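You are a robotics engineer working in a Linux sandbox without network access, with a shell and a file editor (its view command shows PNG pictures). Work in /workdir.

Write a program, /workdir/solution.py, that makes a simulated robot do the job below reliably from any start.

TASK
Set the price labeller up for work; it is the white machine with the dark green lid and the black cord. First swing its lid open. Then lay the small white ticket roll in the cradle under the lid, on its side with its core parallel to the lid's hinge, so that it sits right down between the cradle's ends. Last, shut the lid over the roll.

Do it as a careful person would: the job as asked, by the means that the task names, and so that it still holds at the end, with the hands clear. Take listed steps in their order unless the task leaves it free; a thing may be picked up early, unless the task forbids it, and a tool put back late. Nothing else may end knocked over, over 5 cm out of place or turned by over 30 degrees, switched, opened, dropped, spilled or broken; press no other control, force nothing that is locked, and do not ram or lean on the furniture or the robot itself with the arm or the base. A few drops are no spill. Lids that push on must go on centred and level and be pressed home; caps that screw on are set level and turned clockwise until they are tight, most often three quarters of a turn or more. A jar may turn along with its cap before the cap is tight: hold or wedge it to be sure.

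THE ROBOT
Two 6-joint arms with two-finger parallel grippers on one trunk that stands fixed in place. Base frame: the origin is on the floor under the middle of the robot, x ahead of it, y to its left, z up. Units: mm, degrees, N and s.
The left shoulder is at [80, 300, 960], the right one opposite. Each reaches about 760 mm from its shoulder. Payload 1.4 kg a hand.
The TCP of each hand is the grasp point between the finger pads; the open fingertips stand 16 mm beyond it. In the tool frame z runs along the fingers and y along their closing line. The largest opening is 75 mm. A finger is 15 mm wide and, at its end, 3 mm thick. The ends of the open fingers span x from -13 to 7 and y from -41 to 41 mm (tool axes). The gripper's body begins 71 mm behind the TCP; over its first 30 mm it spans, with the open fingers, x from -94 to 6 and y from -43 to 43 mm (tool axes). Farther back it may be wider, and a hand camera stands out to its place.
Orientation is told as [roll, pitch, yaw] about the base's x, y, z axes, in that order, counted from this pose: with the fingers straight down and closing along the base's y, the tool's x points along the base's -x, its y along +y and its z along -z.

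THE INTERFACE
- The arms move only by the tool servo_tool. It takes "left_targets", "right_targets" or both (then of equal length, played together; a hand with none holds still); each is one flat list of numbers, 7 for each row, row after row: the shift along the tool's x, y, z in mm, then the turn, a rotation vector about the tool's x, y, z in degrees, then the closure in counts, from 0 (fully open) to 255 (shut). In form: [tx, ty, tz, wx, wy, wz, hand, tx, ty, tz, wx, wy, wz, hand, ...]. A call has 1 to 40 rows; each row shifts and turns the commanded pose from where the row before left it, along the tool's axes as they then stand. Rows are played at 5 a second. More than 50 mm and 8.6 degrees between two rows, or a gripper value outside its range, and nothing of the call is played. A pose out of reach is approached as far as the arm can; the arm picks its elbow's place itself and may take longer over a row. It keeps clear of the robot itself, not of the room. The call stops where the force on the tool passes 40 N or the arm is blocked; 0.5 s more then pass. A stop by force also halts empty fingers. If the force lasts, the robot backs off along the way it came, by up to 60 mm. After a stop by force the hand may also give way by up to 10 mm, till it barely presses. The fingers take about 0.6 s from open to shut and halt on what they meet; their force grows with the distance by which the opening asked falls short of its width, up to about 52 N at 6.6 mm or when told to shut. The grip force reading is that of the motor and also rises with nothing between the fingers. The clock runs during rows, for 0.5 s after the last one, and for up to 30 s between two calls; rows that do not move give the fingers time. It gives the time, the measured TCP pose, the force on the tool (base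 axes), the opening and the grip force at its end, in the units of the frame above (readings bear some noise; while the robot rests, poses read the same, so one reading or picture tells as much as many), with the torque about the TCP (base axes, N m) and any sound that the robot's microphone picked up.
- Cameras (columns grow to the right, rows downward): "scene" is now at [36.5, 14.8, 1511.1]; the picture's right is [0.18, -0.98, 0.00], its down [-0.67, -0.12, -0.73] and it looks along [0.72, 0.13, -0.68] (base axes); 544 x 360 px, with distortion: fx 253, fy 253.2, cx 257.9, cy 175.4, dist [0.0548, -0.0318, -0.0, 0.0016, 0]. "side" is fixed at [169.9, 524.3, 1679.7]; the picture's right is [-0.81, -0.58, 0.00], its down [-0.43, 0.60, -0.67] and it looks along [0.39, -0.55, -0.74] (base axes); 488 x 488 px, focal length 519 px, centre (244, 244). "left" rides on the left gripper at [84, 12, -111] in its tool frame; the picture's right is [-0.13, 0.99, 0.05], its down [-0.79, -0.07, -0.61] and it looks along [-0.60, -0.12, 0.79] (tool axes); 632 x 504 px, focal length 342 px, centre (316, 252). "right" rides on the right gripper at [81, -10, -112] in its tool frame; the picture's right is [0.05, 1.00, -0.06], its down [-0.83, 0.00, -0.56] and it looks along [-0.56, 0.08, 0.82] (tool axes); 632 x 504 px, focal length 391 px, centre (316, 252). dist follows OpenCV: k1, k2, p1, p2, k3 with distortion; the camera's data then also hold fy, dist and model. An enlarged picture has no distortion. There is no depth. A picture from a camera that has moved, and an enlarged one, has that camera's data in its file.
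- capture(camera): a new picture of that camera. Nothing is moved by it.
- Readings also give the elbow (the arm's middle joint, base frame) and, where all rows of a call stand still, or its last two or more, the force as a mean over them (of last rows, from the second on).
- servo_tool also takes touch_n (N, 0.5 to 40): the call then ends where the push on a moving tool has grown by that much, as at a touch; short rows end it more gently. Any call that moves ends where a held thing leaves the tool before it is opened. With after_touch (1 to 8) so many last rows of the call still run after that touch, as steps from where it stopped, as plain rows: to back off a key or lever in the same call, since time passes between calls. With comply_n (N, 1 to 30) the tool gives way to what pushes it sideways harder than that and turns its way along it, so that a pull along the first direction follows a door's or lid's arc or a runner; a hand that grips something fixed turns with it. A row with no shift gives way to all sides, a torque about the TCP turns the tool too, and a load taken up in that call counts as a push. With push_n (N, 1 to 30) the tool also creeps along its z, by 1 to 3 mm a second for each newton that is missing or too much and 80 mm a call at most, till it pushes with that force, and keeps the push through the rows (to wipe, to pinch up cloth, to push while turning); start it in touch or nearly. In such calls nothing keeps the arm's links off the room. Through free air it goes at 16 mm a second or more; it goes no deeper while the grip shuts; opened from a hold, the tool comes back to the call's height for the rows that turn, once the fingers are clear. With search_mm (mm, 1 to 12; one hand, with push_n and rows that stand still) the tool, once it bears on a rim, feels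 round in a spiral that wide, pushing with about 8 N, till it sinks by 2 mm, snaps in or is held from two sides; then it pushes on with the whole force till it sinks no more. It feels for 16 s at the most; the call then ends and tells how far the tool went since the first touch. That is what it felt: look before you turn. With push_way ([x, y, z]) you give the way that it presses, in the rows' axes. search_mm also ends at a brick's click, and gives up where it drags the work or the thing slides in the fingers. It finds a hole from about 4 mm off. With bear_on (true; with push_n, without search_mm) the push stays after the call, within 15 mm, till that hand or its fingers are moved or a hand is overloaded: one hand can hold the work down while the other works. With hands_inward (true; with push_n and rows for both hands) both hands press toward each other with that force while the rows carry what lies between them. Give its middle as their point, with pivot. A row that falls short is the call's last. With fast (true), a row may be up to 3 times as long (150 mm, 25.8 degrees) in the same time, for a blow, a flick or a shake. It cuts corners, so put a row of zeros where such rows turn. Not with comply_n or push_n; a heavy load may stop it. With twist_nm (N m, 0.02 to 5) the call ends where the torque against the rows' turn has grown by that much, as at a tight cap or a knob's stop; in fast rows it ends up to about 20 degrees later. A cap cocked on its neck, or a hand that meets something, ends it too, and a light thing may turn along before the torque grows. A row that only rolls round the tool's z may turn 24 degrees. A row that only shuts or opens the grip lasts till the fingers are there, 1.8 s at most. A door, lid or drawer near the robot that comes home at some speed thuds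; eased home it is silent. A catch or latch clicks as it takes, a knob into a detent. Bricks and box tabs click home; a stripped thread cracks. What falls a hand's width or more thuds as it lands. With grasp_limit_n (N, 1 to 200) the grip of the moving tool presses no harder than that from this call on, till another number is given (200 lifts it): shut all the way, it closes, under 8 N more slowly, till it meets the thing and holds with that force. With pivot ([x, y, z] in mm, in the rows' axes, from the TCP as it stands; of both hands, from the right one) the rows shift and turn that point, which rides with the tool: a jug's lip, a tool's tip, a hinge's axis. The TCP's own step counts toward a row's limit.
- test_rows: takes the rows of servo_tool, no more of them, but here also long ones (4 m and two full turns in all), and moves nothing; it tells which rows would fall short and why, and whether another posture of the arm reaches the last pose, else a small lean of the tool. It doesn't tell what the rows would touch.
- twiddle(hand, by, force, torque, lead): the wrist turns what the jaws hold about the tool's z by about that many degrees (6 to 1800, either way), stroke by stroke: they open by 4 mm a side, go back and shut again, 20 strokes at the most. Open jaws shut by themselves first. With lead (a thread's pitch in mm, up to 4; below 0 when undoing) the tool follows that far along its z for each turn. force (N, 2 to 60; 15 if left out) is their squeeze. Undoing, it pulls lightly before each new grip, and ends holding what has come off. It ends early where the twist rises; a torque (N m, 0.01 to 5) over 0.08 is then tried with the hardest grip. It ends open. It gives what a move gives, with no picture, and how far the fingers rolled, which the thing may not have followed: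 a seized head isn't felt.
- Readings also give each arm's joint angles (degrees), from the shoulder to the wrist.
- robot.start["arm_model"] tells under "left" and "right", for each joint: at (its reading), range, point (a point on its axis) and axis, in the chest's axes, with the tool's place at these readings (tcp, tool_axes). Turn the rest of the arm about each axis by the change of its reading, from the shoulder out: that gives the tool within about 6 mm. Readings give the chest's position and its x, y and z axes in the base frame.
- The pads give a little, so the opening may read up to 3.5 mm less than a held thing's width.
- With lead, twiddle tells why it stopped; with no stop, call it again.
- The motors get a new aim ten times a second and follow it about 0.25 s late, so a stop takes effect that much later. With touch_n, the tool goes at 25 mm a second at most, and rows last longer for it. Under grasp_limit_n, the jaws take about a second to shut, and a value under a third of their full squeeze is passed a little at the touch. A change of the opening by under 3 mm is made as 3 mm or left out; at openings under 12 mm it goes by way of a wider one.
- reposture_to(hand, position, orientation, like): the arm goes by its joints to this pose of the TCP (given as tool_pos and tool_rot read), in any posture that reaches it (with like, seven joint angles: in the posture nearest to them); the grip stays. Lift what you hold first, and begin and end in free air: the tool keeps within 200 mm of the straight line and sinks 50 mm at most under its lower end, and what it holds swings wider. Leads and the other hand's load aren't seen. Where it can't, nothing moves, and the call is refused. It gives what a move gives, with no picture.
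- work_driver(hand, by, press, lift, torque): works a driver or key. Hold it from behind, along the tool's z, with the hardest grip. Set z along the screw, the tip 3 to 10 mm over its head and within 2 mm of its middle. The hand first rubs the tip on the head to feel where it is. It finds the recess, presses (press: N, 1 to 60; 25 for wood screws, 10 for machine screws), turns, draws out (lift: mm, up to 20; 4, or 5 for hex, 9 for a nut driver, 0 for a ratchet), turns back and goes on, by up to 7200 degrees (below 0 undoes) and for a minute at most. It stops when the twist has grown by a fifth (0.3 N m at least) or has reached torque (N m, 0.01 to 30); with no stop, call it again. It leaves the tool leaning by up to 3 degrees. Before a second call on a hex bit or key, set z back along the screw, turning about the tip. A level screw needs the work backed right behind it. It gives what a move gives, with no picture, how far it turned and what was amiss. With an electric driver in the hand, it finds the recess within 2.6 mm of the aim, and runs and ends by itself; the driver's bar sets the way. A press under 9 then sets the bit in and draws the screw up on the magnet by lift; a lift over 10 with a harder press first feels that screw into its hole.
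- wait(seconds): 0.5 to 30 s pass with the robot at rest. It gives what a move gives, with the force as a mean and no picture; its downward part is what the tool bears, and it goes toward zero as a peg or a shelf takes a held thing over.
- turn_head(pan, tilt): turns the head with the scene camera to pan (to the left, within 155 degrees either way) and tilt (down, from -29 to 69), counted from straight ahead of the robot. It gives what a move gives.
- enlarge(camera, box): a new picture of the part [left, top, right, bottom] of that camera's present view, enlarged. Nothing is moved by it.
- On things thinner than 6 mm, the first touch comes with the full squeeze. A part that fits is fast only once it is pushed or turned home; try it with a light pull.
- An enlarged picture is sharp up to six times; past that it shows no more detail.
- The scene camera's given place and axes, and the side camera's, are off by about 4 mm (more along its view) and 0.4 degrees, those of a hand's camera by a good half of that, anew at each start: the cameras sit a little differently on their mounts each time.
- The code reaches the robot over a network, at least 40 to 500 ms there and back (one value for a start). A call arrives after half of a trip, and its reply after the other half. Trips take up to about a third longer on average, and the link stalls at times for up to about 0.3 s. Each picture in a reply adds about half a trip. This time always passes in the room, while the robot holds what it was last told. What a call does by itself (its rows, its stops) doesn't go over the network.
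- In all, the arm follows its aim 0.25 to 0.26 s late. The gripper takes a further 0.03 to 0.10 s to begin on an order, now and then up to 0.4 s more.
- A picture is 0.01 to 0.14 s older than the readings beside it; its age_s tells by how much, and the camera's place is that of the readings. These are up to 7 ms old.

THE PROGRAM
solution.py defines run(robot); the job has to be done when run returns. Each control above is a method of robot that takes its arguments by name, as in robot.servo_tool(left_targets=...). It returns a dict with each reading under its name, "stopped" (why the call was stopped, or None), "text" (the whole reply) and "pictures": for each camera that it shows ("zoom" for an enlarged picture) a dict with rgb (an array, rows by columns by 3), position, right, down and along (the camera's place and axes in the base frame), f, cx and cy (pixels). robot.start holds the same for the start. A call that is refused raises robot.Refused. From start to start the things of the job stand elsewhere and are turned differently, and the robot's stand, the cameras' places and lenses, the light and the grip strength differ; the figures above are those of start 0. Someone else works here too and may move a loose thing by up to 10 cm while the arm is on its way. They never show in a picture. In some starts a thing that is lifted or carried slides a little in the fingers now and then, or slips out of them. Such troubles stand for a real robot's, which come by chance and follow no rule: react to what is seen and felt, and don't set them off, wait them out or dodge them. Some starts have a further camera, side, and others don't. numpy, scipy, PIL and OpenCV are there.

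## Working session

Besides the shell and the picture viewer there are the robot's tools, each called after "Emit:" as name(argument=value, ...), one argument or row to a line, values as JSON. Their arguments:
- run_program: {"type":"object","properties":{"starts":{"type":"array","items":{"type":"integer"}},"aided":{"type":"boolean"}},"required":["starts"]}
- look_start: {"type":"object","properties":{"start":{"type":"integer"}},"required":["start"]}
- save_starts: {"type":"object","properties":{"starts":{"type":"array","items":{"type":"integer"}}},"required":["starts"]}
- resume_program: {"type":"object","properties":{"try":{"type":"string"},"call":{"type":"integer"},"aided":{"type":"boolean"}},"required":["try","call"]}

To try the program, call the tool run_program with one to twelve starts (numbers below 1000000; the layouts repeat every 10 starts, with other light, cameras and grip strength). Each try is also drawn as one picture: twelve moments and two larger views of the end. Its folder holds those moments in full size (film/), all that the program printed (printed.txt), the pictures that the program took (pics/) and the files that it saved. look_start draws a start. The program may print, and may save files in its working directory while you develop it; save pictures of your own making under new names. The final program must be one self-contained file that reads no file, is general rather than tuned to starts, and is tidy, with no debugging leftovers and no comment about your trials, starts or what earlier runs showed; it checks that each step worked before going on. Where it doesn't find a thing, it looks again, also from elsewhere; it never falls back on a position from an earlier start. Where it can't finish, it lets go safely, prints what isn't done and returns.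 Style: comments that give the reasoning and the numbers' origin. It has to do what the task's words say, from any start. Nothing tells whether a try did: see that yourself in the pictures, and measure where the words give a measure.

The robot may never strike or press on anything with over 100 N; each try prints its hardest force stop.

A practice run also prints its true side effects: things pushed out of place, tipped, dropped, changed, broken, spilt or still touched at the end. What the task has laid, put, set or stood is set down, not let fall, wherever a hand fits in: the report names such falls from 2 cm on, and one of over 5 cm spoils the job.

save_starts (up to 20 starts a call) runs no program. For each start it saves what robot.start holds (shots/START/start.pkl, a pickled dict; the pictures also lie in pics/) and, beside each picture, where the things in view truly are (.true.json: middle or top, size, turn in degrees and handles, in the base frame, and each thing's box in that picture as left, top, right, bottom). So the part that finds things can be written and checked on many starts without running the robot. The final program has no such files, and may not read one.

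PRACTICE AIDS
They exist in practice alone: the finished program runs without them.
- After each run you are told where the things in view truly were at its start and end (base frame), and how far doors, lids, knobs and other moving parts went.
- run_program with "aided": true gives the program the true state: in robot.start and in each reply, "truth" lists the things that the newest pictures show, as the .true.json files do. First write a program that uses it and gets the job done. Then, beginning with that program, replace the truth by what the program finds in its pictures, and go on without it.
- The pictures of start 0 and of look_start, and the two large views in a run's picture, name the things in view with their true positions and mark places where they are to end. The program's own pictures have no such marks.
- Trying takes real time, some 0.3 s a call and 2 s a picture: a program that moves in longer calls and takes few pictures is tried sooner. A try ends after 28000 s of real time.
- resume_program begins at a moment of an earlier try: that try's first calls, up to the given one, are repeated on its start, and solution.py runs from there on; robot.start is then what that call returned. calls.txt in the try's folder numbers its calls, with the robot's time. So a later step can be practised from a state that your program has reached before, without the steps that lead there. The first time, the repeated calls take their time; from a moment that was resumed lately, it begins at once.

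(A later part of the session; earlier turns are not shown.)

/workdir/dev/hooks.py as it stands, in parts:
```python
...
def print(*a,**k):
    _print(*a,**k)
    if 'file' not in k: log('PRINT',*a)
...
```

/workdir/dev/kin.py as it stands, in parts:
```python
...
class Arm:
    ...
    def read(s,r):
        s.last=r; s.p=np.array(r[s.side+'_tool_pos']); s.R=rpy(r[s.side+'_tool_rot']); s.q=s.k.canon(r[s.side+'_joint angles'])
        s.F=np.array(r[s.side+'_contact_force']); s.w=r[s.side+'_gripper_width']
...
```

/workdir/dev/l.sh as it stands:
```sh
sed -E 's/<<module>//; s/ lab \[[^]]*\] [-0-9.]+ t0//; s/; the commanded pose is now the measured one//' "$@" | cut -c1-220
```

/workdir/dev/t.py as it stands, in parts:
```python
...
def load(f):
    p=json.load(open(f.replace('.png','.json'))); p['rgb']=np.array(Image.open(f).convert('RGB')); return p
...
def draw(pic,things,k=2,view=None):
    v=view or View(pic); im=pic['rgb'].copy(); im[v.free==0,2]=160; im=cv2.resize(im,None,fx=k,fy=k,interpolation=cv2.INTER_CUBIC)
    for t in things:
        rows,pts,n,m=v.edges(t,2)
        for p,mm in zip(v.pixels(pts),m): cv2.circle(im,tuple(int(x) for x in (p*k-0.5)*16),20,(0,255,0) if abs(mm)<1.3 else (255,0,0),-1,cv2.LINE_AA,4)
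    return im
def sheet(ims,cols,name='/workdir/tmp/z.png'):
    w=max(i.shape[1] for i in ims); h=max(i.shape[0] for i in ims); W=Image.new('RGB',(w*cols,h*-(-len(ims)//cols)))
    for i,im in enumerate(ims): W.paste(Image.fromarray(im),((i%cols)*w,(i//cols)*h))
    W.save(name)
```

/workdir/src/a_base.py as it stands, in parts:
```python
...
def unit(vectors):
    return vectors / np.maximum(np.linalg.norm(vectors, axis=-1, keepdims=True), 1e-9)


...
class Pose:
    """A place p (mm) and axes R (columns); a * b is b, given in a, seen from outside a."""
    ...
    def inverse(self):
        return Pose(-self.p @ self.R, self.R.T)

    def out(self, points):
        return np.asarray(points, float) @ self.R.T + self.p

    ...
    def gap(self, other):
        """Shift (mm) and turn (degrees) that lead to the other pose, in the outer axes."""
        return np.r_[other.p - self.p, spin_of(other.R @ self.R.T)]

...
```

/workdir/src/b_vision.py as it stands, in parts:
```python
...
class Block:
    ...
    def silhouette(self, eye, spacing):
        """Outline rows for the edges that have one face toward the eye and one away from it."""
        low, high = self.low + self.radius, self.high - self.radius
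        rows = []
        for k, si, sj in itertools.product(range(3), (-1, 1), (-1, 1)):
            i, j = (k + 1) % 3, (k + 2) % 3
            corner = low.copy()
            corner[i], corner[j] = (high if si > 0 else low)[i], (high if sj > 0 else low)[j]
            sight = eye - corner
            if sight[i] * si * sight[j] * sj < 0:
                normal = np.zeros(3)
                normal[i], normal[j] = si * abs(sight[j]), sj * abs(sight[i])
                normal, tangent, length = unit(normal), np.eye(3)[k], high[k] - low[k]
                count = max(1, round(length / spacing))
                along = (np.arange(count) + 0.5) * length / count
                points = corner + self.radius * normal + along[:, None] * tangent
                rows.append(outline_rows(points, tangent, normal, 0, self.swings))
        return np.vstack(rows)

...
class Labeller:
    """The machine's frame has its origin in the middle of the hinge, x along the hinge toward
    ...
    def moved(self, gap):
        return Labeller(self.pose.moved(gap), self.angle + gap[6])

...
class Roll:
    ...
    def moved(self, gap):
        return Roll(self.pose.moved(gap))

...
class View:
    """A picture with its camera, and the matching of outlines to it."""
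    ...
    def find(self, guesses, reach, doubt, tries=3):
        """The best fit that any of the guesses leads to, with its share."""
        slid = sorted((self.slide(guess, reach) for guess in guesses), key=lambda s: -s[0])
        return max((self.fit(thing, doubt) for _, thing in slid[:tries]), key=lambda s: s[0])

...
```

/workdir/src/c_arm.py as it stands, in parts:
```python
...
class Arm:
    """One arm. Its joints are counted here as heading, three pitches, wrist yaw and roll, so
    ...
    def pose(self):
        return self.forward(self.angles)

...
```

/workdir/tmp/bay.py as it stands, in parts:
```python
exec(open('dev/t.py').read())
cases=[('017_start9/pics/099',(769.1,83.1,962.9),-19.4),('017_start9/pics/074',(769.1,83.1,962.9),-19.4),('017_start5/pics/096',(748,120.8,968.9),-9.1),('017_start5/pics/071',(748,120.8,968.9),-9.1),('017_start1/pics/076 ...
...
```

```bash
cd /workdir && python3 dev/s.py 018; sh dev/l.sh runs/018_start9/log.txt
```

```text
018_start0 H(748,151,-3)10 m80 want0/42 m81 d-8 H105 ROLL(480,59) r94 r90 aside H105 ROLL(453,199) r97 r92 h89 m83 sink12 h99 sink12 dz4 STOP[grip<lay_roll:l 73.0 grip<lay_roll at [718] H105 b95(-1,-64,-0.03) m83 press20 click H(750,155,-4)-0
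018_start2 H(768,83,-1)17 m83 want18/42 m70 tray w11.2 H(760,88,-9)17 m82 want0/21 m80 d-8 H104 ROLL(499,-3) r73 r93 aside H104 ROLL(466,197) r95 r92 h87 m71 sink17 h95 sink17 dz8 STOP[grip<lay_roll:l 133.1 grip<lay_roll at [71] H104 b100(8,-66,0.05) m69 press20 click H(772,101,-16)-0
018_start3 H(781,208,-6)0 m77 want2/42 m78 tray w8.7 H(778,211,-8)0 m76 want0/35 m77 d-8 tug11 H106 ROLL(481,134) r93 r86 aside H106 ROLL(443,254) r80 r92 h89 m80 sink19 h98 sink19 dz-0 H106 b97(5,-61,0.00) m64 press20 click H-0
018_start4 H(782,250,3)-0 m81 want2/42 m73 tray w8.2 H(779,251,0)-0 m81 want0/35 m75 d-8 tug17.5 H105 ROLL(496,97) r91 STOP[move<settle:l 97.3 move<settle at [483.7] !!the left arm fell short. H105 ROLL(496,97) r91 STOP[move<take_roll:l 113.9 move<take_roll at [4] !!the left arm fell short. H105 ROLL(496,97) r81 STOP[move<take_roll:l 130.8 move<take_roll at [4] !!the left arm fell short. H105 ROLL(496,97) r86 STOP[move<take_roll:l 147.6 move<take_roll at [4] !!the left arm fell short. H105 ROLL(496,97) r38 !!the roll is no longer where it was. H105 ROLL(496,97) r29 !!the roll is no longer where it was. H105 ROLL(496,97) r35 !!the roll is no longer where it was. H105 ROLL(496,97) r35 !!the roll is no longer where it was. H105 !!Not done: the roll isn't in the cradle.
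018_start7 H(786,341,6)-0 m78 want0/42 m76 d-8 tug16 H105 ROLL(505,190) r91 r92 h92 m80 sink13 h94 sink13 STOP[move<lay_roll: the force on the tool passe] !!stopped in row 14 (left hand): the force on the tool passed its limit at 40 N (the readings are from after the stop); the commanded pose is now the measured one. STOP[again:: the force on the tool passe] aside H105 ROLL(431,141) r86 r92 h81 m72 sink17 h94 sink17 dz-2 STOP[withdraw<let_go:l 125.5 withdraw<let_go at [] H105 b94(-4,-66,0.01) m76 press20 click H-0
018_start9 H(778,74,-7)-0 m83 want46/42 m75 tray w9.4 H(763,84,-18)-0 want0/8 m81 d-8 tug14.5 STOP[spring_catch<open_lid: the held thing left the too] !!the tab slipped from the fingers. H(738,58,-10)26 m39 !!the hand's camera doesn't show the machine where it was. H26 m41 d-22 !!the fingers didn't find the lid's tab. H26 m49 !!the hand's camera doesn't show the machine where it was. H26 !!Not done: the lid isn't open.
l 2.4 withdraw<let_go at [ 431.1  419.5 1047.8] lag [ 0.5 -0.3 -1.7] F [ 1.2 -0.9  0.4] w 75.0 lid -0.0 @[781, 81, 966] roll [487, 0, 890] t0
r 4.6 withdraw<let_go at [ 431.2 -299.  1047.8] lag [ 0.9  1.1 -1.7] F [ 3.9 -0.2  2.5] w 75.0 lid -0.0 @[781, 81, 966] roll [487, 0, 890] t0
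HEAD machine [777.5  73.9 965.9] -6.6 -0.1
l 10.2 move<overlook at [ 624.4   10.1 1040.2] lag [-2.2 -1.1  0.1] F [-10.7   7.   -4.5] w 75.0 lid -0.0 @[781, 81, 966] roll [487, 0, 890] t0
sight 0.83 [  6.5  15.3 -14.6   0.3   2.9  -0.6] 0.3
   -> [795.7  89.9 968.3] [-2.9  1.2  0.7]
wanted 46 allowed 42.0
l 14.4 withdraw<bring_within_reach at [ 436.6  420.8 1051.2] lag [5.8 1.  0.9] F [5.5 1.8 4.4] w 75.0 lid -0.0 @[781, 81, 966] roll [487, 0, 890] t0
r 17.8 move<pull_tray at [637.1 -63.7 988.7] lag [ 0.5 -2.8  7.3] F [1.1 0.1 1.8] w 33.6 lid -0.0 @[781, 81, 966] roll [487, 0, 890] t0
sight 0.75 [-8.   9.4 10.   0.4 -1.1  1.7] 0.1
   -> [775.4  75.5 968. ] [ 1.1 -1.6  0.5]
r 19.3 move<pull_tray at [ 676.2 -132.2  925.2] lag [ 0.1 -0.4  7.8] F [-2.8 -0.6  3.4] w 33.6 lid -0.0 @[781, 81, 966] roll [487, 0, 890] t0
r 20.1 move<settle at [ 676.  -133.4  918.3] lag [-0.4 -1.6  8.1] F [-1.3 -1.   2.5] w 33.6 lid -0.0 @[781, 81, 966] roll [487, 0, 890] t0
r 21.5 move<pull_tray at [ 717.3 -124.5  905. ] lag [-1.6 -1.5  6.5] F [-11.1  -1.3   3.3] w 33.6 lid -0.0 @[781, 81, 966] roll [487, 0, 890] t0
r 23.7 grip<pull_tray at [ 718.  -123.8  904.6] lag [-0.5 -1.   6.8] F [-3.6 -1.   0.7] w 9.4 lid -0.0 @[781, 81, 966] roll [487, 0, 890] t0
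r 27.5 move<pull_tray at [661.  -93.9 903.8] lag [ 24.8 -32.1  19.8] F [11.8 -1.  -0.7] w 8.5 lid -0.0 @[765, 90, 966] roll [487, 0, 890] t0
r 28.6 let_go<bring_within_reach at [662.3 -97.  905. ] lag [ 1.3 -3.6  1.4] F [ 3.8  0.6 -0.9] w 8.3 lid -0.0 @[765, 90, 966] roll [487, 0, 890] t0
r 29.5 grip<let_go at [662.2 -96.7 904.6] lag [ 1.2 -3.5  1.1] F [ 2.8  0.9 -1.5] w 34.3 lid -0.0 @[765, 90, 966] roll [487, 0, 890] t0
r 34.5 withdraw<let_go at [ 430.1 -299.1 1043.1] lag [-0.2  0.8 -6.9] F [ 1.9  0.7 -0.3] w 34.3 lid -0.0 @[765, 90, 966] roll [470, 3, 890] t0
HEAD machine [763.4  83.5 964.7] -18.4 -0.1
wanted 0 allowed 7.831372633941349
l 39.8 move<overlook at [ 618.5   35.6 1042.9] lag [-2.9 -0.2  3.9] F [-12.8   7.   -5. ] w 46.0 lid -0.0 @[765, 90, 966] roll [470, 3, 890] t0
sight 0.81 [21.1 10.5 -2.2 -0.3  0.   0.1] 0.1
   -> [784.7  94.8 962.7] [-2.8  1.3  1.1]
depth -8.0
l 41.9 move<open_lid at [ 737.5  -22.2 1021. ] lag [-0.1  0.4  7.8] F [ 0.1 -0.2  0.7] w 46.0 lid -0.0 @[765, 90, 966] roll [470, 3, 890] t0
l 43.7 move<open_lid at [739.7 -23.9 980.5] lag [ 7.6 -4.1 34.4] F [ 8.7 -5.2  2.6] w 46.0 lid -0.0 @[765, 90, 966] roll [470, 3, 890] t0
l 45.2 grip<open_lid at [740.7 -22.2 980.5] lag [ 8.4 -2.7 33.8] F [ 1.1 -0.6  1.8] w 18.6 lid -0.0 @[765, 90, 966] roll [470, 3, 890] t0
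tug 8
l 47.6 spring_catch<open_lid at [739.6 -23.6 984.2] lag [ -0.7  13.5 -47.3] F [-11.6   6.6  -3.9] w 18.6 lid 0.1 @[765, 90, 966] roll [470, 3, 890] t0
tug 11
l 50.2 spring_catch<open_lid at [739.8 -24.3 984.5] lag [ -0.5  12.6 -46.9] F [-6.8  3.2 -2.2] w 18.6 lid 0.1 @[764, 89, 966] roll [470, 3, 890] t0
tug 13
l 53.2 spring_catch<open_lid at [739.2 -25.6 984.3] lag [ -0.5  12.4 -47. ] F [-15.5   7.9  -4.9] w 18.6 lid 0.1 @[764, 89, 966] roll [470, 3, 890] t0
tug 14.5
l 55.7 spring_catch<open_lid at [ 722.2  -50.4 1139.2] lag [0. 0. 0.] F [-5.   2.4 -0.6] w 0.0 lid 25.9 @[742, 65, 966] roll [470, 3, 890] t0 stopped in row 10 (left hand): the held thing left the tool
PRINT Looking again: the tab slipped from the fingers.
l 56.5 let_go<repeat at [ 722.1  -50.6 1139.2] lag [-0.   0.3 -0.6] F [ 0.5 -0.3  0.2] w 0.0 lid 25.9 @[742, 65, 966] roll [470, 3, 890] t0
l 57.9 grip<let_go at [ 722.1  -50.6 1139.2] lag [-0.1  0.1 -0.7] F [ 0.1 -0.4  1.6] w 26.0 lid 25.9 @[742, 65, 966] roll [470, 3, 890] t0
l 63.1 withdraw<let_go at [ 433.7  418.7 1047.3] lag [ 3.4 -1.5 -2.7] F [4.5 0.8 1.7] w 26.0 lid 25.9 @[742, 65, 966] roll [470, 3, 890] t0
HEAD machine [738.   58.5 966.7] -10.2 26.0
l 69.5 move<overlook at [ 601.4   -5.2 1044.9] lag [-2.9  3.7  2.5] F [0.8 0.8 1.2] w 46.0 lid 25.9 @[742, 65, 966] roll [470, 3, 890] t0
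sight 0.39 [ -2.  -11.8   5.7   1.3   1.7   2.4] 23.8
PRINT Looking again: the hand's camera doesn't show the machine where it was.
l 73.9 withdraw<let_go at [ 434.2  422.2 1048. ] lag [ 3.3  2.1 -1.6] F [3.7 0.1 1.5] w 46.0 lid 25.9 @[742, 65, 966] roll [470, 3, 890] t0
HEAD machine [738.   58.5 966.7] -10.2 26.0
l 79.5 move<overlook at [ 602.1   -5.1 1040.5] lag [-2.1  3.6 -0.6] F [-6.   4.9 -1.7] w 46.0 lid 25.9 @[742, 65, 966] roll [470, 3, 890] t0
sight 0.41 [-16.8 -11.4   7.1   1.7   2.5   5. ] 23.9
   -> [733.4  19.1 987.6] [-6.7 -2.9  3.9]
depth -22.0
l 81.2 move<open_lid at [ 612.9  -36.1 1088.9] lag [ 0.3 -1.4 -8. ] F [ 3.7 -1.7  1.1] w 46.0 lid 25.9 @[742, 65, 966] roll [470, 3, 890] t0
l 82.6 move<open_lid at [ 694.4  -62.9 1091.4] lag [-0.5  2.8  3.2] F [-6.7  5.  -0.4] w 46.0 lid 25.9 @[742, 65, 966] roll [470, 3, 890] t0
l 84.0 move<open_lid at [ 694.2  -81.8 1048.7] lag [ 1.2  1.5 -5.1] F [ 3.5 -1.5 -0.5] w 46.0 lid 25.9 @[742, 65, 966] roll [470, 3, 890] t0
l 85.2 grip<open_lid at [ 694.7  -81.1 1048.7] lag [ 1.5  1.8 -5.1] F [ 4.2 -2.8  0.6] w 0.0 lid 25.9 @[742, 65, 966] roll [470, 3, 890] t0
PRINT Looking again: the fingers didn't find the lid's tab.
l 85.9 let_go<repeat at [ 694.4  -80.9 1050.8] lag [-0.3  0.3  1.6] F [ 5.4 -2.8  1.3] w 0.0 lid 25.9 @[742, 65, 966] roll [470, 3, 890] t0
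l 86.9 grip<let_go at [ 695.2  -79.9 1049.5] lag [0.1 1.2 1.4] F [-2.2  2.1  0.1] w 26.0 lid 25.9 @[742, 65, 966] roll [470, 3, 890] t0
l 92.1 withdraw<let_go at [ 434.6  423.  1049.7] lag [ 4.6  2.6 -0.4] F [4.4 1.7 2.6] w 26.0 lid 25.9 @[742, 65, 966] roll [470, 3, 890] t0
HEAD machine [738.   58.5 966.7] -10.2 26.0
l 97.6 move<overlook at [ 602.2   -7.3 1040.7] lag [-2.6  1.5 -1.2] F [-9.5  6.3 -4.7] w 46.0 lid 25.9 @[742, 65, 966] roll [470, 3, 890] t0
sight 0.49 [-38.6 -20.6  20.    4.4   9.5   9.6] 27.7
PRINT Looking again: the hand's camera doesn't show the machine where it was.
l 102.1 withdraw<let_go at [ 433.2  425.  1048.1] lag [ 2.6  4.4 -2. ] F [ 0.8 -1.5  0.2] w 46.0 lid 25.9 @[742, 65, 966] roll [470, 3, 890] t0
HEAD machine [738.   58.5 966.8] -10.2 26.0
PRINT Not done: the lid isn't open.
```

View /workdir/runs/018_start9/film.png

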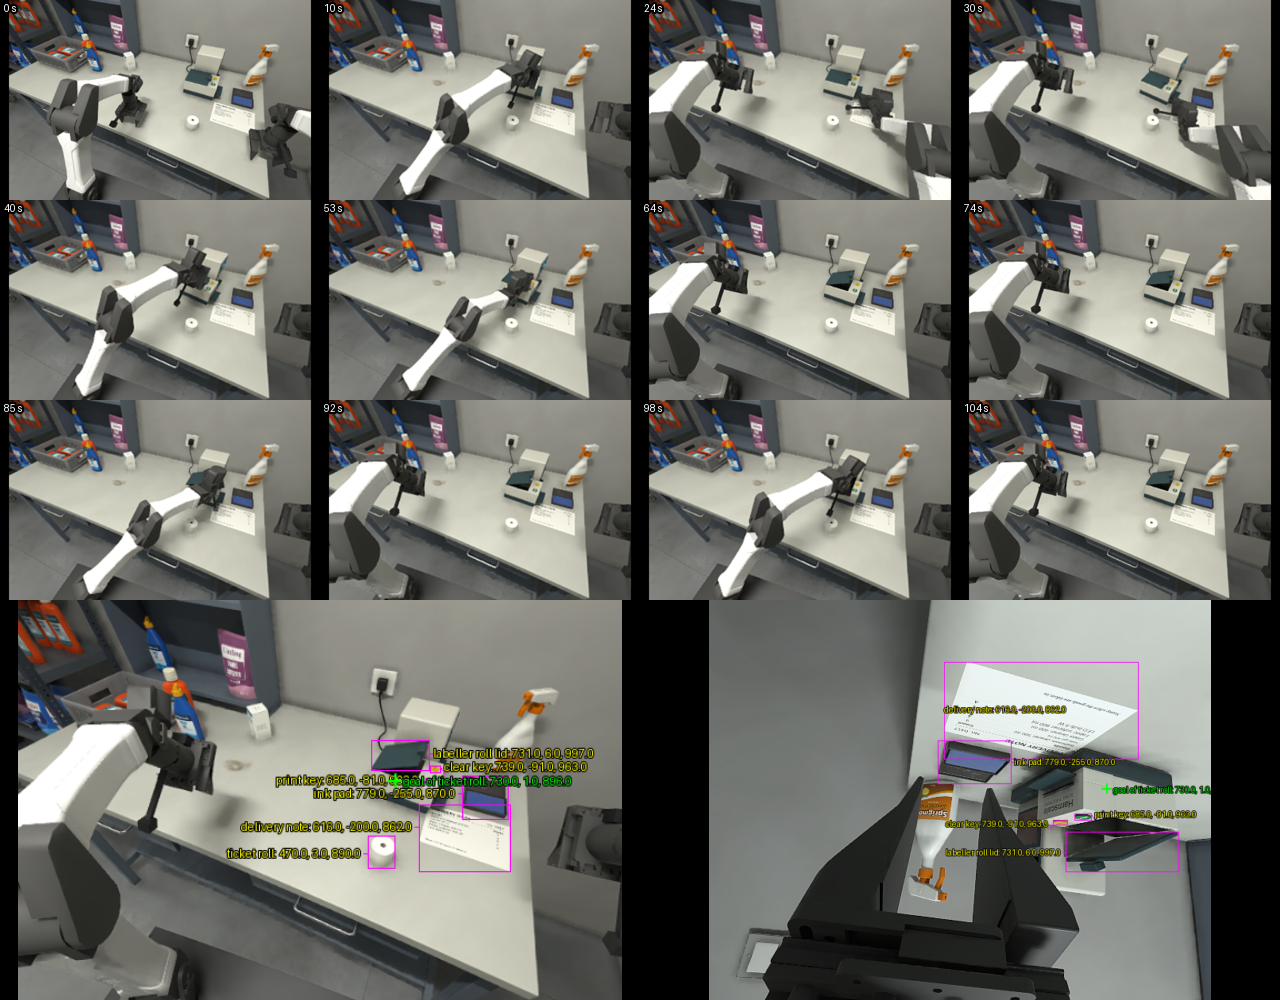

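```bash
cd /workdir && grep -A12 -m1 '^roll' runs/018_start4/log.txt | sed -E 's/ lid [0-9.]+ @\[[^]]*\]//' | cut -c1-330; grep -E '^roll|^sight|->' runs/018_start4/log.txt | cut -c1-200; echo; grep -A16 -m1 '^hold' runs/018_start7/log.txt | sed -E 's/; the commanded pose is now the measured one//' | cut -c1-260; grep 'approached' runs/018_start[027]/log.txt | cut -c1-400
```

```text
roll [496.   97.2 901.4] [-0.  0.  1.] [20.8, inf, inf] [ -17.1   38.6   66.4   70.4   -8.9 -117.5]
l 94.3 move<take_roll at [493.5 108.9 987.9] lag [-0.1  1.1  2.2] F [-8.1  1.7 -3.2] w 74.6 roll [494, 93, 897] t0 lab [838, 136, 976] 1.0 t0
sight roll 0.91 [ 0.9 -3.2 -6.8  4.5 -1.9  0. ]
l 96.3 move<take_roll at [484.   87.1 952.5] lag [ 2.2  4.2 -6.1] F [10.3 -3.5  2.1] w 74.6 roll [494, 93, 897] t0 lab [838, 136, 976] 1.0 t0
l 97.3 move<settle at [483.7  87.3 953.2] lag [0. 0. 0.] F [ 6.9 -1.8  1.4] w 74.6 roll [494, 93, 897] t0 lab [838, 136, 976] 1.0 t0 left hand out of reach, approached as far as the arm can: row 1 (row 1: joint 6 at its end (1 is at the shoulder); short by 12.0 mm and 2.0 degrees)
PRINT Looking again: the left arm fell short.
l 101.8 withdraw<let_go at [ 428.3  418.9 1054.2] lag [-2.  -1.2  4.2] F [7.1 1.1 4.6] w 74.6 roll [494, 93, 897] t0
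HEAD machine [779.4 248.1 977.9] 0.8 105.3
roll [496.   97.2 901.4] [-0.  0.  1.] [20.8, inf, inf] [ -17.1   38.6   66.4   70.4   -8.9 -117.5]
l 112.0 move<take_roll at [492.9 109.3 988.3] lag [-1.   1.1  2.3] F [-6.7  2.3 -3.3] w 74.6 roll [494, 93, 897] t0 lab [838, 136, 976] 1.0 t0
sight roll 0.91 [ -6.9 -19.8   0.6   3.   -2.9   0. ]
l 113.9 move<take_roll at [472.5  85.9 965.7] lag [0. 0. 0.] F [ 6.3 -2.2  0.7] w 74.6 roll [494, 93, 897] t0 lab [838, 136, 976] 1.0 t0 left hand out of reach, approached as far as the arm can: row 3 (row 3: joint 6 at its end (1 is at the shoulder); short by 15.0 mm and 2.0 degrees)
PRINT Looking again: the left arm fell short.
sight 0.81 [ -1.5  -6.4 -13.1   0.2   0.3  -0.2] 0.2
   -> [781.1 244.1 967.1] [-0.3  0.1 -0.2]
sight 0.73 [ 0.4 -0.5 -9.1 -2.7 -2.1 -1. ] 0.3
   -> [773.8 257.4 976.3] [-0.   2.   2.9]
sight 0.81 [ -2.1  -6.1 -12.6   0.1   0.2   0. ] 0.2
   -> [777.6 244.5 966.6] [-0.5  0.1 -0.2]
sight 0.75 [ -1.   -6.7 -11.2   0.   -0.   -0.7] 0.4
   -> [776.6 247.3 967. ] [-0.3  0.7 -0.7]
roll [496.   97.2 901.4] [-0.  0.  1.] [20.8, inf, inf] [ -17.1   38.6   66.4   70.4   -8.9 -117.5]
sight roll 0.91 [ 0.9 -3.2 -6.8  4.5 -1.9  0. ]
roll [496.   97.2 901.4] [-0.  0.  1.] [20.8, inf, inf] [ -17.1   38.6   66.4   70.4   -8.9 -117.5]
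sight roll 0.91 [ -6.9 -19.8   0.6   3.   -2.9   0. ]
roll [496.   97.2 901.5] [-0.  0.  1.] [20.8, inf, inf] [ -17.1   38.6   66.4   70.4   -8.9 -117.5]
sight roll 0.81 [-21.6 -30.9   7.2   1.2   0.7  -0. ]
roll [496.   97.2 901.5] [-0.  0.  1.] [20.8, inf, inf] [ -17.1   38.6   66.4   70.4   -8.9 -117.5]
sight roll 0.86 [-17.5 -34.2   7.9  -0.9   0.1  -0. ]
roll [496.   97.2 901.4] [-0.  0.  1.] [20.8, inf, inf] [ -17.1   38.6   66.4   70.4   -8.9 -117.5]
sight roll 0.38 [-18.5 -29.3 -22.4   2.1  -2.8   0. ]
roll [496.   97.2 901.4] [-0.  0.  1.] [20.8, inf, inf] [ -17.1   38.6   66.4   70.4   -8.9 -117.5]
sight roll 0.29 [-20.6 -30.8 -21.    1.4  -3.8   0.1]
roll [496.   97.2 901.4] [-0.  0.  1.] [20.8, inf, inf] [ -17.1   38.6   66.4   70.4   -8.9 -117.5]
sight roll 0.35 [-20.1 -30.6 -19.    1.1  -2.5   0. ]
roll [496.   97.2 901.4] [-0.  0.  1.] [20.8, inf, inf] [ -17.1   38.6   66.4   70.4   -8.9 -117.5]
sight roll 0.35 [-20.  -30.3 -14.3   0.9  -2.2   0. ]

hold 0.92 [ 0.5  4.1  0.2  0.1 -0.1 -0. ] [ 0.7  3.4 30.1]
sight 0.8 [-10.1  -0.4  12.1   0.5  -0.3   1.2] 105.5
   -> [777.5 333.  969.3] [ 1.  -1.3 -0.1]
plan 12.715235153989312 [-15.7 -65.  -15.4] [ 0.9  0.  -0.4] [ 11.1 -61.6 -29.3]
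l 73.2 move<lay_roll at [ 753.8  259.7 1020.5] lag [ -3.2  -2.4 -10.3] F [-7.7  0.2 -2.1] w 55.0 lid 105.0 @[782, 333, 966] roll [784, 265, 1005] t68 lab [853, 234, 969] 6.0 t0
hold 0.94 [-0.4  0.5  0.2 -0.  -0.2  0. ] [ 0.3  3.9 30.3]
plan 13.170377509499424 [-16.  -65.  -15.3] [ 0.9  0.  -0.4] [ 11.1 -61.1 -28.8]
l 77.4 move<lay_roll at [766.  263.  956.1] lag [0. 0. 0.] F [0.1 0.8 1.1] w 55.0 lid 105.0 @[782, 333, 966] roll [795, 269, 939] t64 lab [853, 234, 969] 6.0 t0 stopped in row 14 (left hand): the force on the tool passed its limit at 40 N (the readings are fro
PRINT Looking again: stopped in row 14 (left hand): the force on the tool passed its limit at 40 N (the readings are from after the stop).
l 81.6 withdraw<let_go at [ 430.8  420.5 1043.7] lag [ 0.5  0.8 -6.4] F [7.2 2.4 2.2] w 55.0 lid 105.0 @[782, 333, 966] roll [451, 425, 1018] t38
l 88.0 move<put_roll_aside at [419.7 131.6 946.8] lag [-3.   0.5 -0.9] F [ 0.4  0.9 -1.8] w 55.0 lid 105.0 @[782, 333, 966] roll [425, 136, 915] t1
l 89.7 move<put_roll_aside at [421.6 129.9 920.8] lag [ 2.1 -1.2  7.2] F [ 2.7 -0.4  3.5] w 55.0 lid 105.0 @[782, 333, 966] roll [428, 134, 890] t1
l 91.3 grip<put_roll_aside at [422.  130.5 921.5] lag [ 2.4 -0.8  7.6] F [-0.3 -0.1 -0.1] w 75.0 lid 105.0 @[782, 333, 966] roll [428, 134, 890] t0
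l 97.1 withdraw<let_go at [ 430.9  418.1 1047. ] lag [ 0.6 -1.5 -2.8] F [-0.6 -1.4 -0.9] w 75.0 lid 105.0 @[782, 333, 966] roll [428, 134, 890] t0
HEAD machine [785.9 340.1 959.3] 6.3 105.2
roll [430.8 141.  882.8] [ 0. -0.  1.] [15.9, 19.7, inf, inf] [-17.4  33.9  75.9  70.2   0.  -67.4]
l 104.5 move<take_roll at [431.2 140.5 970.4] lag [0.7 0.  3.3] F [-9.   4.4 -3.2] w 75.0 lid 105.0 @[782, 333, 966] roll [428, 134, 890] t0
runs/018_start0/log.txt:l 73.0 grip<lay_roll at [718.5  80.9 960.1] lag [0. 0. 0.] F [ 3.3 -2.4  1.1] w 66.0 lid 104.8 @[749, 154, 964] roll [742, 89, 922] t90 lab [804, 46, 967] -2.0 t0 left hand out of reach, approached as far as the arm can: row 1 (row 1: the arm is stretched; short by 0.0 mm and 4.0 degrees)
runs/018_start2/log.txt:l 133.1 grip<lay_roll at [714.5  22.8 974.6] lag [0. 0. 0.] F [ 2.1 -1.3  0.4] w 65.9 lid 103.9 @[750, 92, 972] roll [747, 25, 930] t90 lab [794, -21, 974] -8.0 t0 left hand out of reach, approached as far as the arm can: row 1 (row 1: the arm is stretched; short by 0.0 mm and 5.0 degrees)
runs/018_start7/log.txt:l 125.5 withdraw<let_go at [768.5 258.6 958.5] lag [0. 0. 0.] F [ 5.7 -0.7  1.1] w 66.0 lid 105.0 @[782, 333, 966] roll [784, 265, 924] t90 lab [853, 234, 969] 6.0 t0 left hand out of reach, approached as far as the arm can: row 1 (row 1: the arm is stretched; short by 7.0 mm and 0.0 degrees)
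```

```bash
cd /workdir && cat >> dev/t.py <<'E'
def loadm(f):
    d=pickle.load(open(f,'rb')); v=View(d['pic']); v.free=d['free']; return d,v,Labeller(Pose(d['p'],d['R']),d['angle'])
E
cat > tmp/m.py <<'E'
exec(open('dev/t.py').read())
ims=[]
for f in sys.argv[1:]:
    d,v,m=loadm(f)
    guesses = [m.moved(np.r_[0, 0, 0, tilt, 0, 0, 0]) for tilt in (-4, 0, 4)]
    share, seen = v.find(guesses, 35, (30, 30, 30, 5, 5, 5, 3))
    print(f,round(share,2),m.pose.gap(seen.pose),seen.angle)
    ims.append(draw(d['pic'],[seen],1,v))
sheet(ims,2)
E
ls runs/018_start*/m*.pkl | tr '\n' ' '; python3 tmp/m.py runs/018_start9/m04.pkl runs/018_start2/m05.pkl runs/018_start3/m06.pkl runs/018_start2/m01.pkl
```

```text
runs/018_start0/m01.pkl runs/018_start0/m02.pkl runs/018_start0/m03.pkl runs/018_start0/m04.pkl runs/018_start2/m01.pkl runs/018_start2/m02.pkl runs/018_start2/m03.pkl runs/018_start2/m04.pkl runs/018_start2/m05.pkl runs/018_start2/m06.pkl runs/018_start3/m01.pkl runs/018_start3/m02.pkl runs/018_start3/m03.pkl runs/018_start3/m04.pkl runs/018_start3/m05.pkl runs/018_start3/m06.pkl runs/018_start4/m01.pkl runs/018_start4/m02.pkl runs/018_start4/m03.pkl runs/018_start4/m04.pkl runs/018_start7/m01.pkl runs/018_start7/m02.pkl runs/018_start7/m03.pkl runs/018_start7/m04.pkl runs/018_start7/m05.pkl runs/018_start9/m01.pkl runs/018_start9/m02.pkl runs/018_start9/m03.pkl runs/018_start9/m04.pkl runs/018_start9/m05.pkl runs/018_start9/m06.pkl runs/018_start9/m04.pkl 0.39 [ -2.  -11.8   5.7   1.3   1.7   2.4] 23.79135509048907
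runs/018_start2/m05.pkl 0.71 [-21.8  -4.2  -1.5  -0.6   0.6   0. ] 103.57769241062154
runs/018_start3/m06.pkl 0.64 [10.7 -2.  -4.  -1.2 -0.8  1. ] 104.0953396882652
runs/018_start2/m01.pkl 0.83 [-10.6  -8.3  19.1  -0.   -3.3   0.4] 16.48789105876995
```

View /workdir/tmp/z.png

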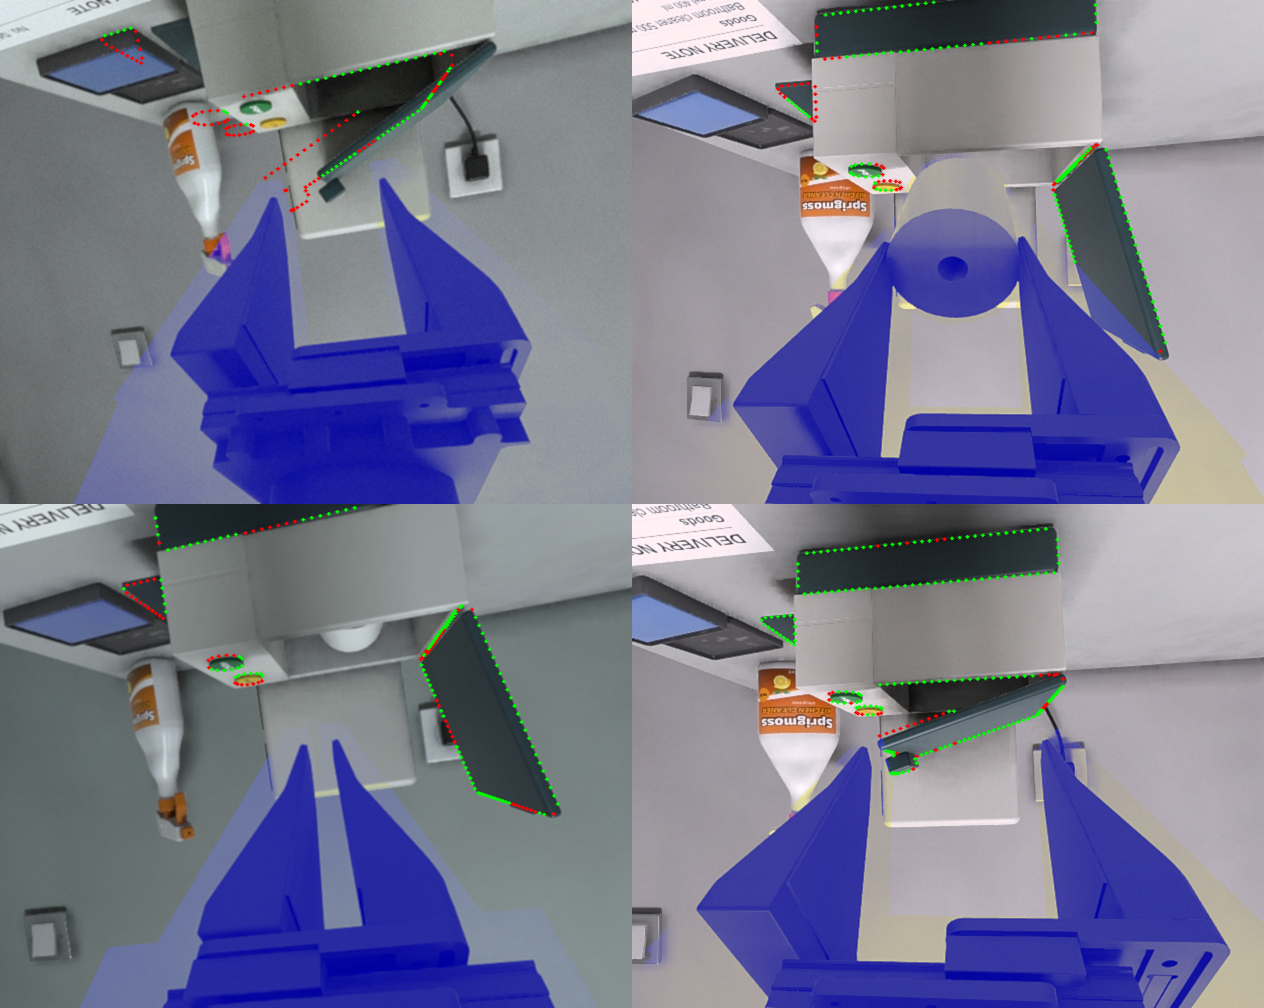

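```bash
cd /workdir && cat > tmp/c.py <<'E'
exec(open('dev/t.py').read())
class R: pass
for i in range(20):
    r=R(); r.start=pickle.load(open(f'shots/{i}/start.pkl','rb'))
    o=[]
    for side in('left','right'):
        a=Arm(r,side); v=View(r.start['pictures'][side]); c=a.reading.inverse()*v.camera
        al=c.R[:,2]; tilt=np.degrees(np.arctan2(-al[0],al[2])); half=np.degrees(np.arctan(v.size/2/v.focal))
        o.append(f'{c.p.round()} tilt {tilt:.0f} side {np.degrees(np.arcsin(al[1])):.0f} top {half[1]-tilt:.0f} w {half[0]:.0f}')
    print(i,v.size,*o)
E
python3 tmp/c.py
cat > tmp/m2.py <<'E'
exec(open('dev/t.py').read())
for f in sorted(glob.glob('runs/018*/m*.pkl')):
    d,v,m=loadm(f); doubt=(30, 30, 30, 5, 5, 5, 3)
    guesses = [m.moved(np.r_[0, 0, 0, tilt, 0, 0, 0]) for tilt in (-4, 0, 4)]
    share, seen = v.find(guesses, 35, doubt)
    t=time.time()
    guesses = [m.moved(np.r_[x, 0, 0, tilt, 0, 0, 0]) for tilt in (-4, 0, 4) for x in (-25,0,25)]
    s2, seen2 = v.find(guesses, 35, doubt,tries=5)
    guesses = [seen2.moved(np.r_[0, 0, 0, 0, a, b, 0]) for a in (-2, 0, 2) for b in (-2,0,2)]
    s3, seen3 = v.find(guesses, 8, doubt,tries=9)
    c=(0,-65,0)
    print(f[9:],f'{share:.2f} {s2:.2f} {s3:.2f}',m.pose.gap(seen3.pose)[3:],seen.pose.out(c)-seen3.pose.out(c),seen2.pose.out(c)-seen3.pose.out(c),round(seen3.angle-m.angle,1),round(time.time()-t,1))
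E
python3 tmp/m2.py
```

```text
0 [632 504] [  85.   13. -112.] tilt 37 side -7 top -1 w 43 [  81.  -11. -112.] tilt 34 side 5 top -2 w 39
1 [632 504] [  87.   11. -111.] tilt 41 side -7 top -4 w 43 [  88.   -5. -111.] tilt 39 side 2 top -5 w 41
2 [632 504] [  85.    9. -112.] tilt 34 side -5 top 3 w 43 [  85.   -4. -108.] tilt 42 side 1 top -3 w 45
3 [632 504] [  81.   12. -106.] tilt 34 side -5 top 1 w 42 [  76.  -13. -108.] tilt 38 side 5 top 0 w 45
4 [632 504] [  85.    4. -109.] tilt 40 side -3 top -4 w 43 [  78.  -12. -107.] tilt 42 side 7 top -4 w 44
5 [632 504] [  87.    5. -108.] tilt 33 side -3 top 2 w 42 [  83.   -2. -107.] tilt 35 side 1 top 2 w 44
6 [632 504] [  79.   10. -110.] tilt 42 side -6 top -4 w 45 [  83.   -8. -110.] tilt 34 side 0 top 3 w 44
7 [632 504] [  82.   14. -106.] tilt 34 side -5 top -1 w 39 [  84.   -5. -107.] tilt 36 side 2 top 3 w 45
8 [632 504] [  88.   12. -112.] tilt 39 side -7 top -4 w 42 [  77.   -8. -109.] tilt 39 side 2 top 0 w 45
9 [632 504] [  80.   11. -112.] tilt 42 side -7 top -5 w 43 [  80.   -6. -108.] tilt 34 side 4 top 3 w 43
10 [632 504] [  77.    9. -107.] tilt 34 side -1 top -1 w 40 [  78.   -9. -108.] tilt 41 side 3 top -4 w 44
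11 [632 504] [  85.   10. -112.] tilt 36 side -4 top -3 w 39 [  82.  -10. -112.] tilt 41 side 2 top -8 w 39
12 [632 504] [  84.    9. -109.] tilt 34 side 1 top -0 w 40 [  83.  -13. -107.] tilt 41 side 7 top -4 w 44
13 [632 504] [  83.   10. -110.] tilt 42 side -3 top -9 w 39 [  85.  -13. -108.] tilt 36 side 7 top 1 w 44
14 [632 504] [  84.    7. -109.] tilt 41 side -2 top -3 w 45 [  83.   -9. -110.] tilt 38 side 6 top -4 w 40
15 [632 504] [  80.    8. -111.] tilt 36 side -0 top 1 w 43 [  80.   -5. -107.] tilt 34 side 3 top 4 w 44
16 [632 504] [  87.   10. -109.] tilt 38 side -3 top -4 w 40 [  80.   -2. -112.] tilt 41 side 1 top -4 w 43
17 [632 504] [  86.    5. -110.] tilt 38 side -3 top -3 w 41 [  80.   -3. -111.] tilt 36 side 1 top 2 w 45
18 [632 504] [  81.   12. -108.] tilt 35 side -4 top 2 w 43 [  77.  -13. -109.] tilt 36 side -1 top -0 w 42
19 [632 504] [  79.    8. -111.] tilt 33 side -0 top 4 w 43 [  79.  -10. -109.] tilt 41 side 5 top -7 w 40
start0/m01.pkl 0.80 0.80 0.80 [ 0.1 -2.7  0.5] [0. 0. 0.] [ 0.  0. -0.] -0.6 0.4
start0/m02.pkl 0.81 0.81 0.81 [-0.1 -0.6  0.5] [ 0.  0. -0.] [-0.  0.  0.] -0.3 0.4
start0/m03.pkl 0.83 0.83 0.83 [ 0.3 -0.2  0.1] [0. 0. 0.] [0. 0. 0.] 0.6 0.4
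start0/m04.pkl 0.83 0.83 0.83 [-0.   0.8 -0.2] [-0.  0. -0.] [-0.  0. -0.] 1.1 0.4
start2/m01.pkl 0.83 0.83 0.83 [-0.1 -3.3  0.3] [ 0. -0. -0.] [ 0. -0. -0.] -0.6 0.4
start2/m02.pkl 0.70 0.70 0.70 [-1.  -0.8  1.4] [ 0. -0. -0.] [ 0. -0. -0.] -0.8 0.5
start2/m03.pkl 0.82 0.82 0.82 [-0.3 -0.6 -0.4] [ 0.1  0.  -0. ] [-0.  0. -0.] -0.3 0.4
start2/m04.pkl 0.80 0.80 0.81 [-0.   0.   0.3] [ 0.1  0.  -0. ] [ 0. -0. -0.] -0.2 0.4
start2/m05.pkl 0.71 0.71 0.75 [ 0.6  3.1 -0.9] [ 1.4 -0.4 -0.9] [ 1.4 -0.7 -0.8] 1.4 0.4
start2/m06.pkl 0.69 0.70 0.85 [ 1.2 -0.8  0.2] [-0.1 -0.9 -1.8] [-0.1 -0.9 -1.8] 0.8 0.4
start3/m01.pkl 0.77 0.77 0.77 [ 0.4  1.9 -1.4] [-0.  0.  0.] [ 0. -0. -0.] 0.1 0.4
start3/m02.pkl 0.78 0.78 0.78 [ 3.4  4.8 -1. ] [-0. -0.  0.] [-0. -0.  0.] 0.2 0.5
start3/m03.pkl 0.76 0.76 0.76 [-0.  -0.   0.2] [0. 0. 0.] [0. 0. 0.] -0.1 0.4
start3/m04.pkl 0.77 0.77 0.78 [-0.  -0.1 -0. ] [ 0. -0. -0.] [ 0. -0. -0.] -0.2 0.4
start3/m05.pkl 0.80 0.72 0.72 [-0.8  0.1  1. ] [-1.5  0.5  3.2] [ 0. -0. -0.] -1.6 0.5
start3/m06.pkl 0.64 0.64 0.64 [-1.2 -0.8  1. ] [-0. -0.  0.] [ 0.  0. -0.] -1.6 0.4
start4/m01.pkl 0.81 0.81 0.81 [ 0.2  0.3 -0.2] [ 0. -0. -0.] [ 0. -0. -0.] 0.4 0.4
start4/m02.pkl 0.73 0.73 0.72 [-2.8 -2.1 -1.2] [ 0.2 -0.1 -0.1] [ 0.1 -0.1 -0.1] 0.5 0.5
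start4/m03.pkl 0.81 0.81 0.81 [0.1 0.2 0. ] [ 0. -0. -0.] [ 0. -0. -0.] 0.3 0.5
start4/m04.pkl 0.75 0.75 0.75 [ 0.  -0.1 -0.7] [-0.  0.  0.] [-0.  0.  0.] 0.5 0.5
start7/m01.pkl 0.78 0.78 0.77 [ 0.4 -1.7  0.3] [ 0. -0.  0.] [ 0. -0.  0.] 0.2 0.5
start7/m02.pkl 0.76 0.76 0.76 [ 0.  -0.2 -0.1] [ 0. -0. -0.] [ 0. -0. -0.] 0.2 0.5
start7/m03.pkl 0.80 0.80 0.80 [ 0.5 -0.3  1.2] [ 0.  0. -0.] [ 0.  0. -0.] 0.3 0.4
start7/m04.pkl 0.72 0.64 0.80 [ 0.6 -0.4  0.9] [-0.5 -1.1  0.3] [ 8.1  2.1 -5.3] 0.3 0.4
start7/m05.pkl 0.76 0.76 0.77 [-0.7 -0.1 -1.1] [-0. -0.  0.] [-0. -0.  0.] 0.1 0.4
start9/m01.pkl 0.83 0.83 0.83 [ 0.3  2.9 -0.6] [ 0. -0.  0.] [ 0. -0.  0.] 0.4 0.5
start9/m02.pkl 0.75 0.75 0.75 [ 0.4 -1.1  1.7] [-0.  0.  0.] [-0.  0.  0.] 0.2 0.5
start9/m03.pkl 0.81 0.81 0.81 [-0.3  0.   0.1] [-0.  0.  0.] [ 0. -0. -0.] 0.2 0.5
start9/m04.pkl 0.39 0.58 0.58 [ 0.2  5.8 -1. ] [-25.5 -24.5  10.3] [ 6.3 -6.6  0.9] -0.5 0.5
start9/m05.pkl 0.41 0.64 0.61 [-0.7  3.4 -4.4] [-37.  -22.6  11.1] [ 0.6 -0.1 -0.1] -0.7 0.4
start9/m06.pkl 0.49 0.67 0.67 [-2.3  0.8 -8.5] [-63.5   0.2   6.4] [-0.  0. -0.] -0.4 0.4
```

```bash
cd /workdir && python3 - <<'E'
p='src/b_vision.py'; s=open(p).read()
s=s.replace('''                count = max(1, round(length / spacing))
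''','''                slant = np.hypot(*unit(sight - length / 2 * tangent)[[i, j]])
                count = max(1, round(slant * length / spacing))
''')
open(p,'w').write(s)
E
python3 tmp/m2.py | awk '{print $1,$2,$3,$4,$0}' | cut -d' ' -f5- | grep -E "start2/m0[56]|start3/m0[56]|start7/m0[345]|start9/m0[456]|start0/m0[134]"; python3 tmp/m.py runs/018_start7/m04.pkl runs/018_start2/m06.pkl runs/018_start3/m06.pkl runs/018_start3/m05.pkl
```

```text
start0/m01.pkl 0.80 0.80 0.80 [ 0.1 -2.4  0.6] [-0. -0. -0.] [-0. -0. -0.] 0.2 0.5
start0/m03.pkl 0.83 0.83 0.83 [ 0.3 -0.3  0.2] [0. 0. 0.] [0. 0. 0.] 0.6 0.4
start0/m04.pkl 0.82 0.82 0.82 [-0.1  0.9 -0.3] [ 0.  0. -0.] [ 0.  0. -0.] 1.1 0.5
start2/m05.pkl 0.83 0.83 0.88 [0.8 0.  0.6] [-0.3 -0.  -0.1] [-0.3 -0.  -0.1] 0.8 0.4
start2/m06.pkl 0.87 0.73 0.88 [ 1.2 -0.7  0.2] [ 0. -0. -0.] [ 0.  -0.8 -1.7] 0.8 0.4
start3/m05.pkl 0.81 0.81 0.82 [ 0.7 -0.6  0.7] [ 0.   0.1 -0. ] [ 0.   0.1 -0. ] -0.1 0.4
start3/m06.pkl 0.81 0.81 0.81 [0.3 1.2 0.1] [ 0. -0. -0.] [ 0.  0. -0.] 0.6 0.4
start7/m03.pkl 0.79 0.81 0.81 [ 0.5 -0.2  1.4] [ 0.1  0.  -0. ] [-0. -0.  0.] 0.4 0.4
start7/m04.pkl 0.79 0.79 0.79 [ 0.7 -0.5  0.9] [-0. -0.  0.] [-0.1 -0.   0. ] 0.4 0.4
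start7/m05.pkl 0.76 0.76 0.76 [-0.5  0.6 -1.1] [ 0.  0. -0.] [ 0.  0. -0.] 0.6 0.4
start9/m04.pkl 0.37 0.62 0.61 [-1.1  3.  -5.2] [-30.5 -19.1   9.7] [-0.2  0.2  0.1] 0.2 0.4
start9/m05.pkl 0.47 0.58 0.59 [-0.6  2.8 -3.7] [-1.9  1.1  1. ] [-0.9  1.8 -1.4] -3.6 0.4
start9/m06.pkl 0.52 0.72 0.73 [-2.4  0.7 -8.5] [-6.5 -9.5  2.6] [-0.  0. -0.] -0.5 0.4
runs/018_start7/m04.pkl 0.79 [-7.7 -1.3 14.6  0.7 -0.5  0.9] 105.5361465628861
runs/018_start2/m06.pkl 0.87 [-18.8  -2.3  11.2   1.2  -0.7   0.2] 104.80518534133569
runs/018_start3/m06.pkl 0.81 [11.3 -1.1 -0.4  0.3  1.2  0.1] 106.25423267343109
runs/018_start3/m05.pkl 0.81 [10.4  2.7  4.   0.7 -0.5  0.8] 105.61961661761565
```

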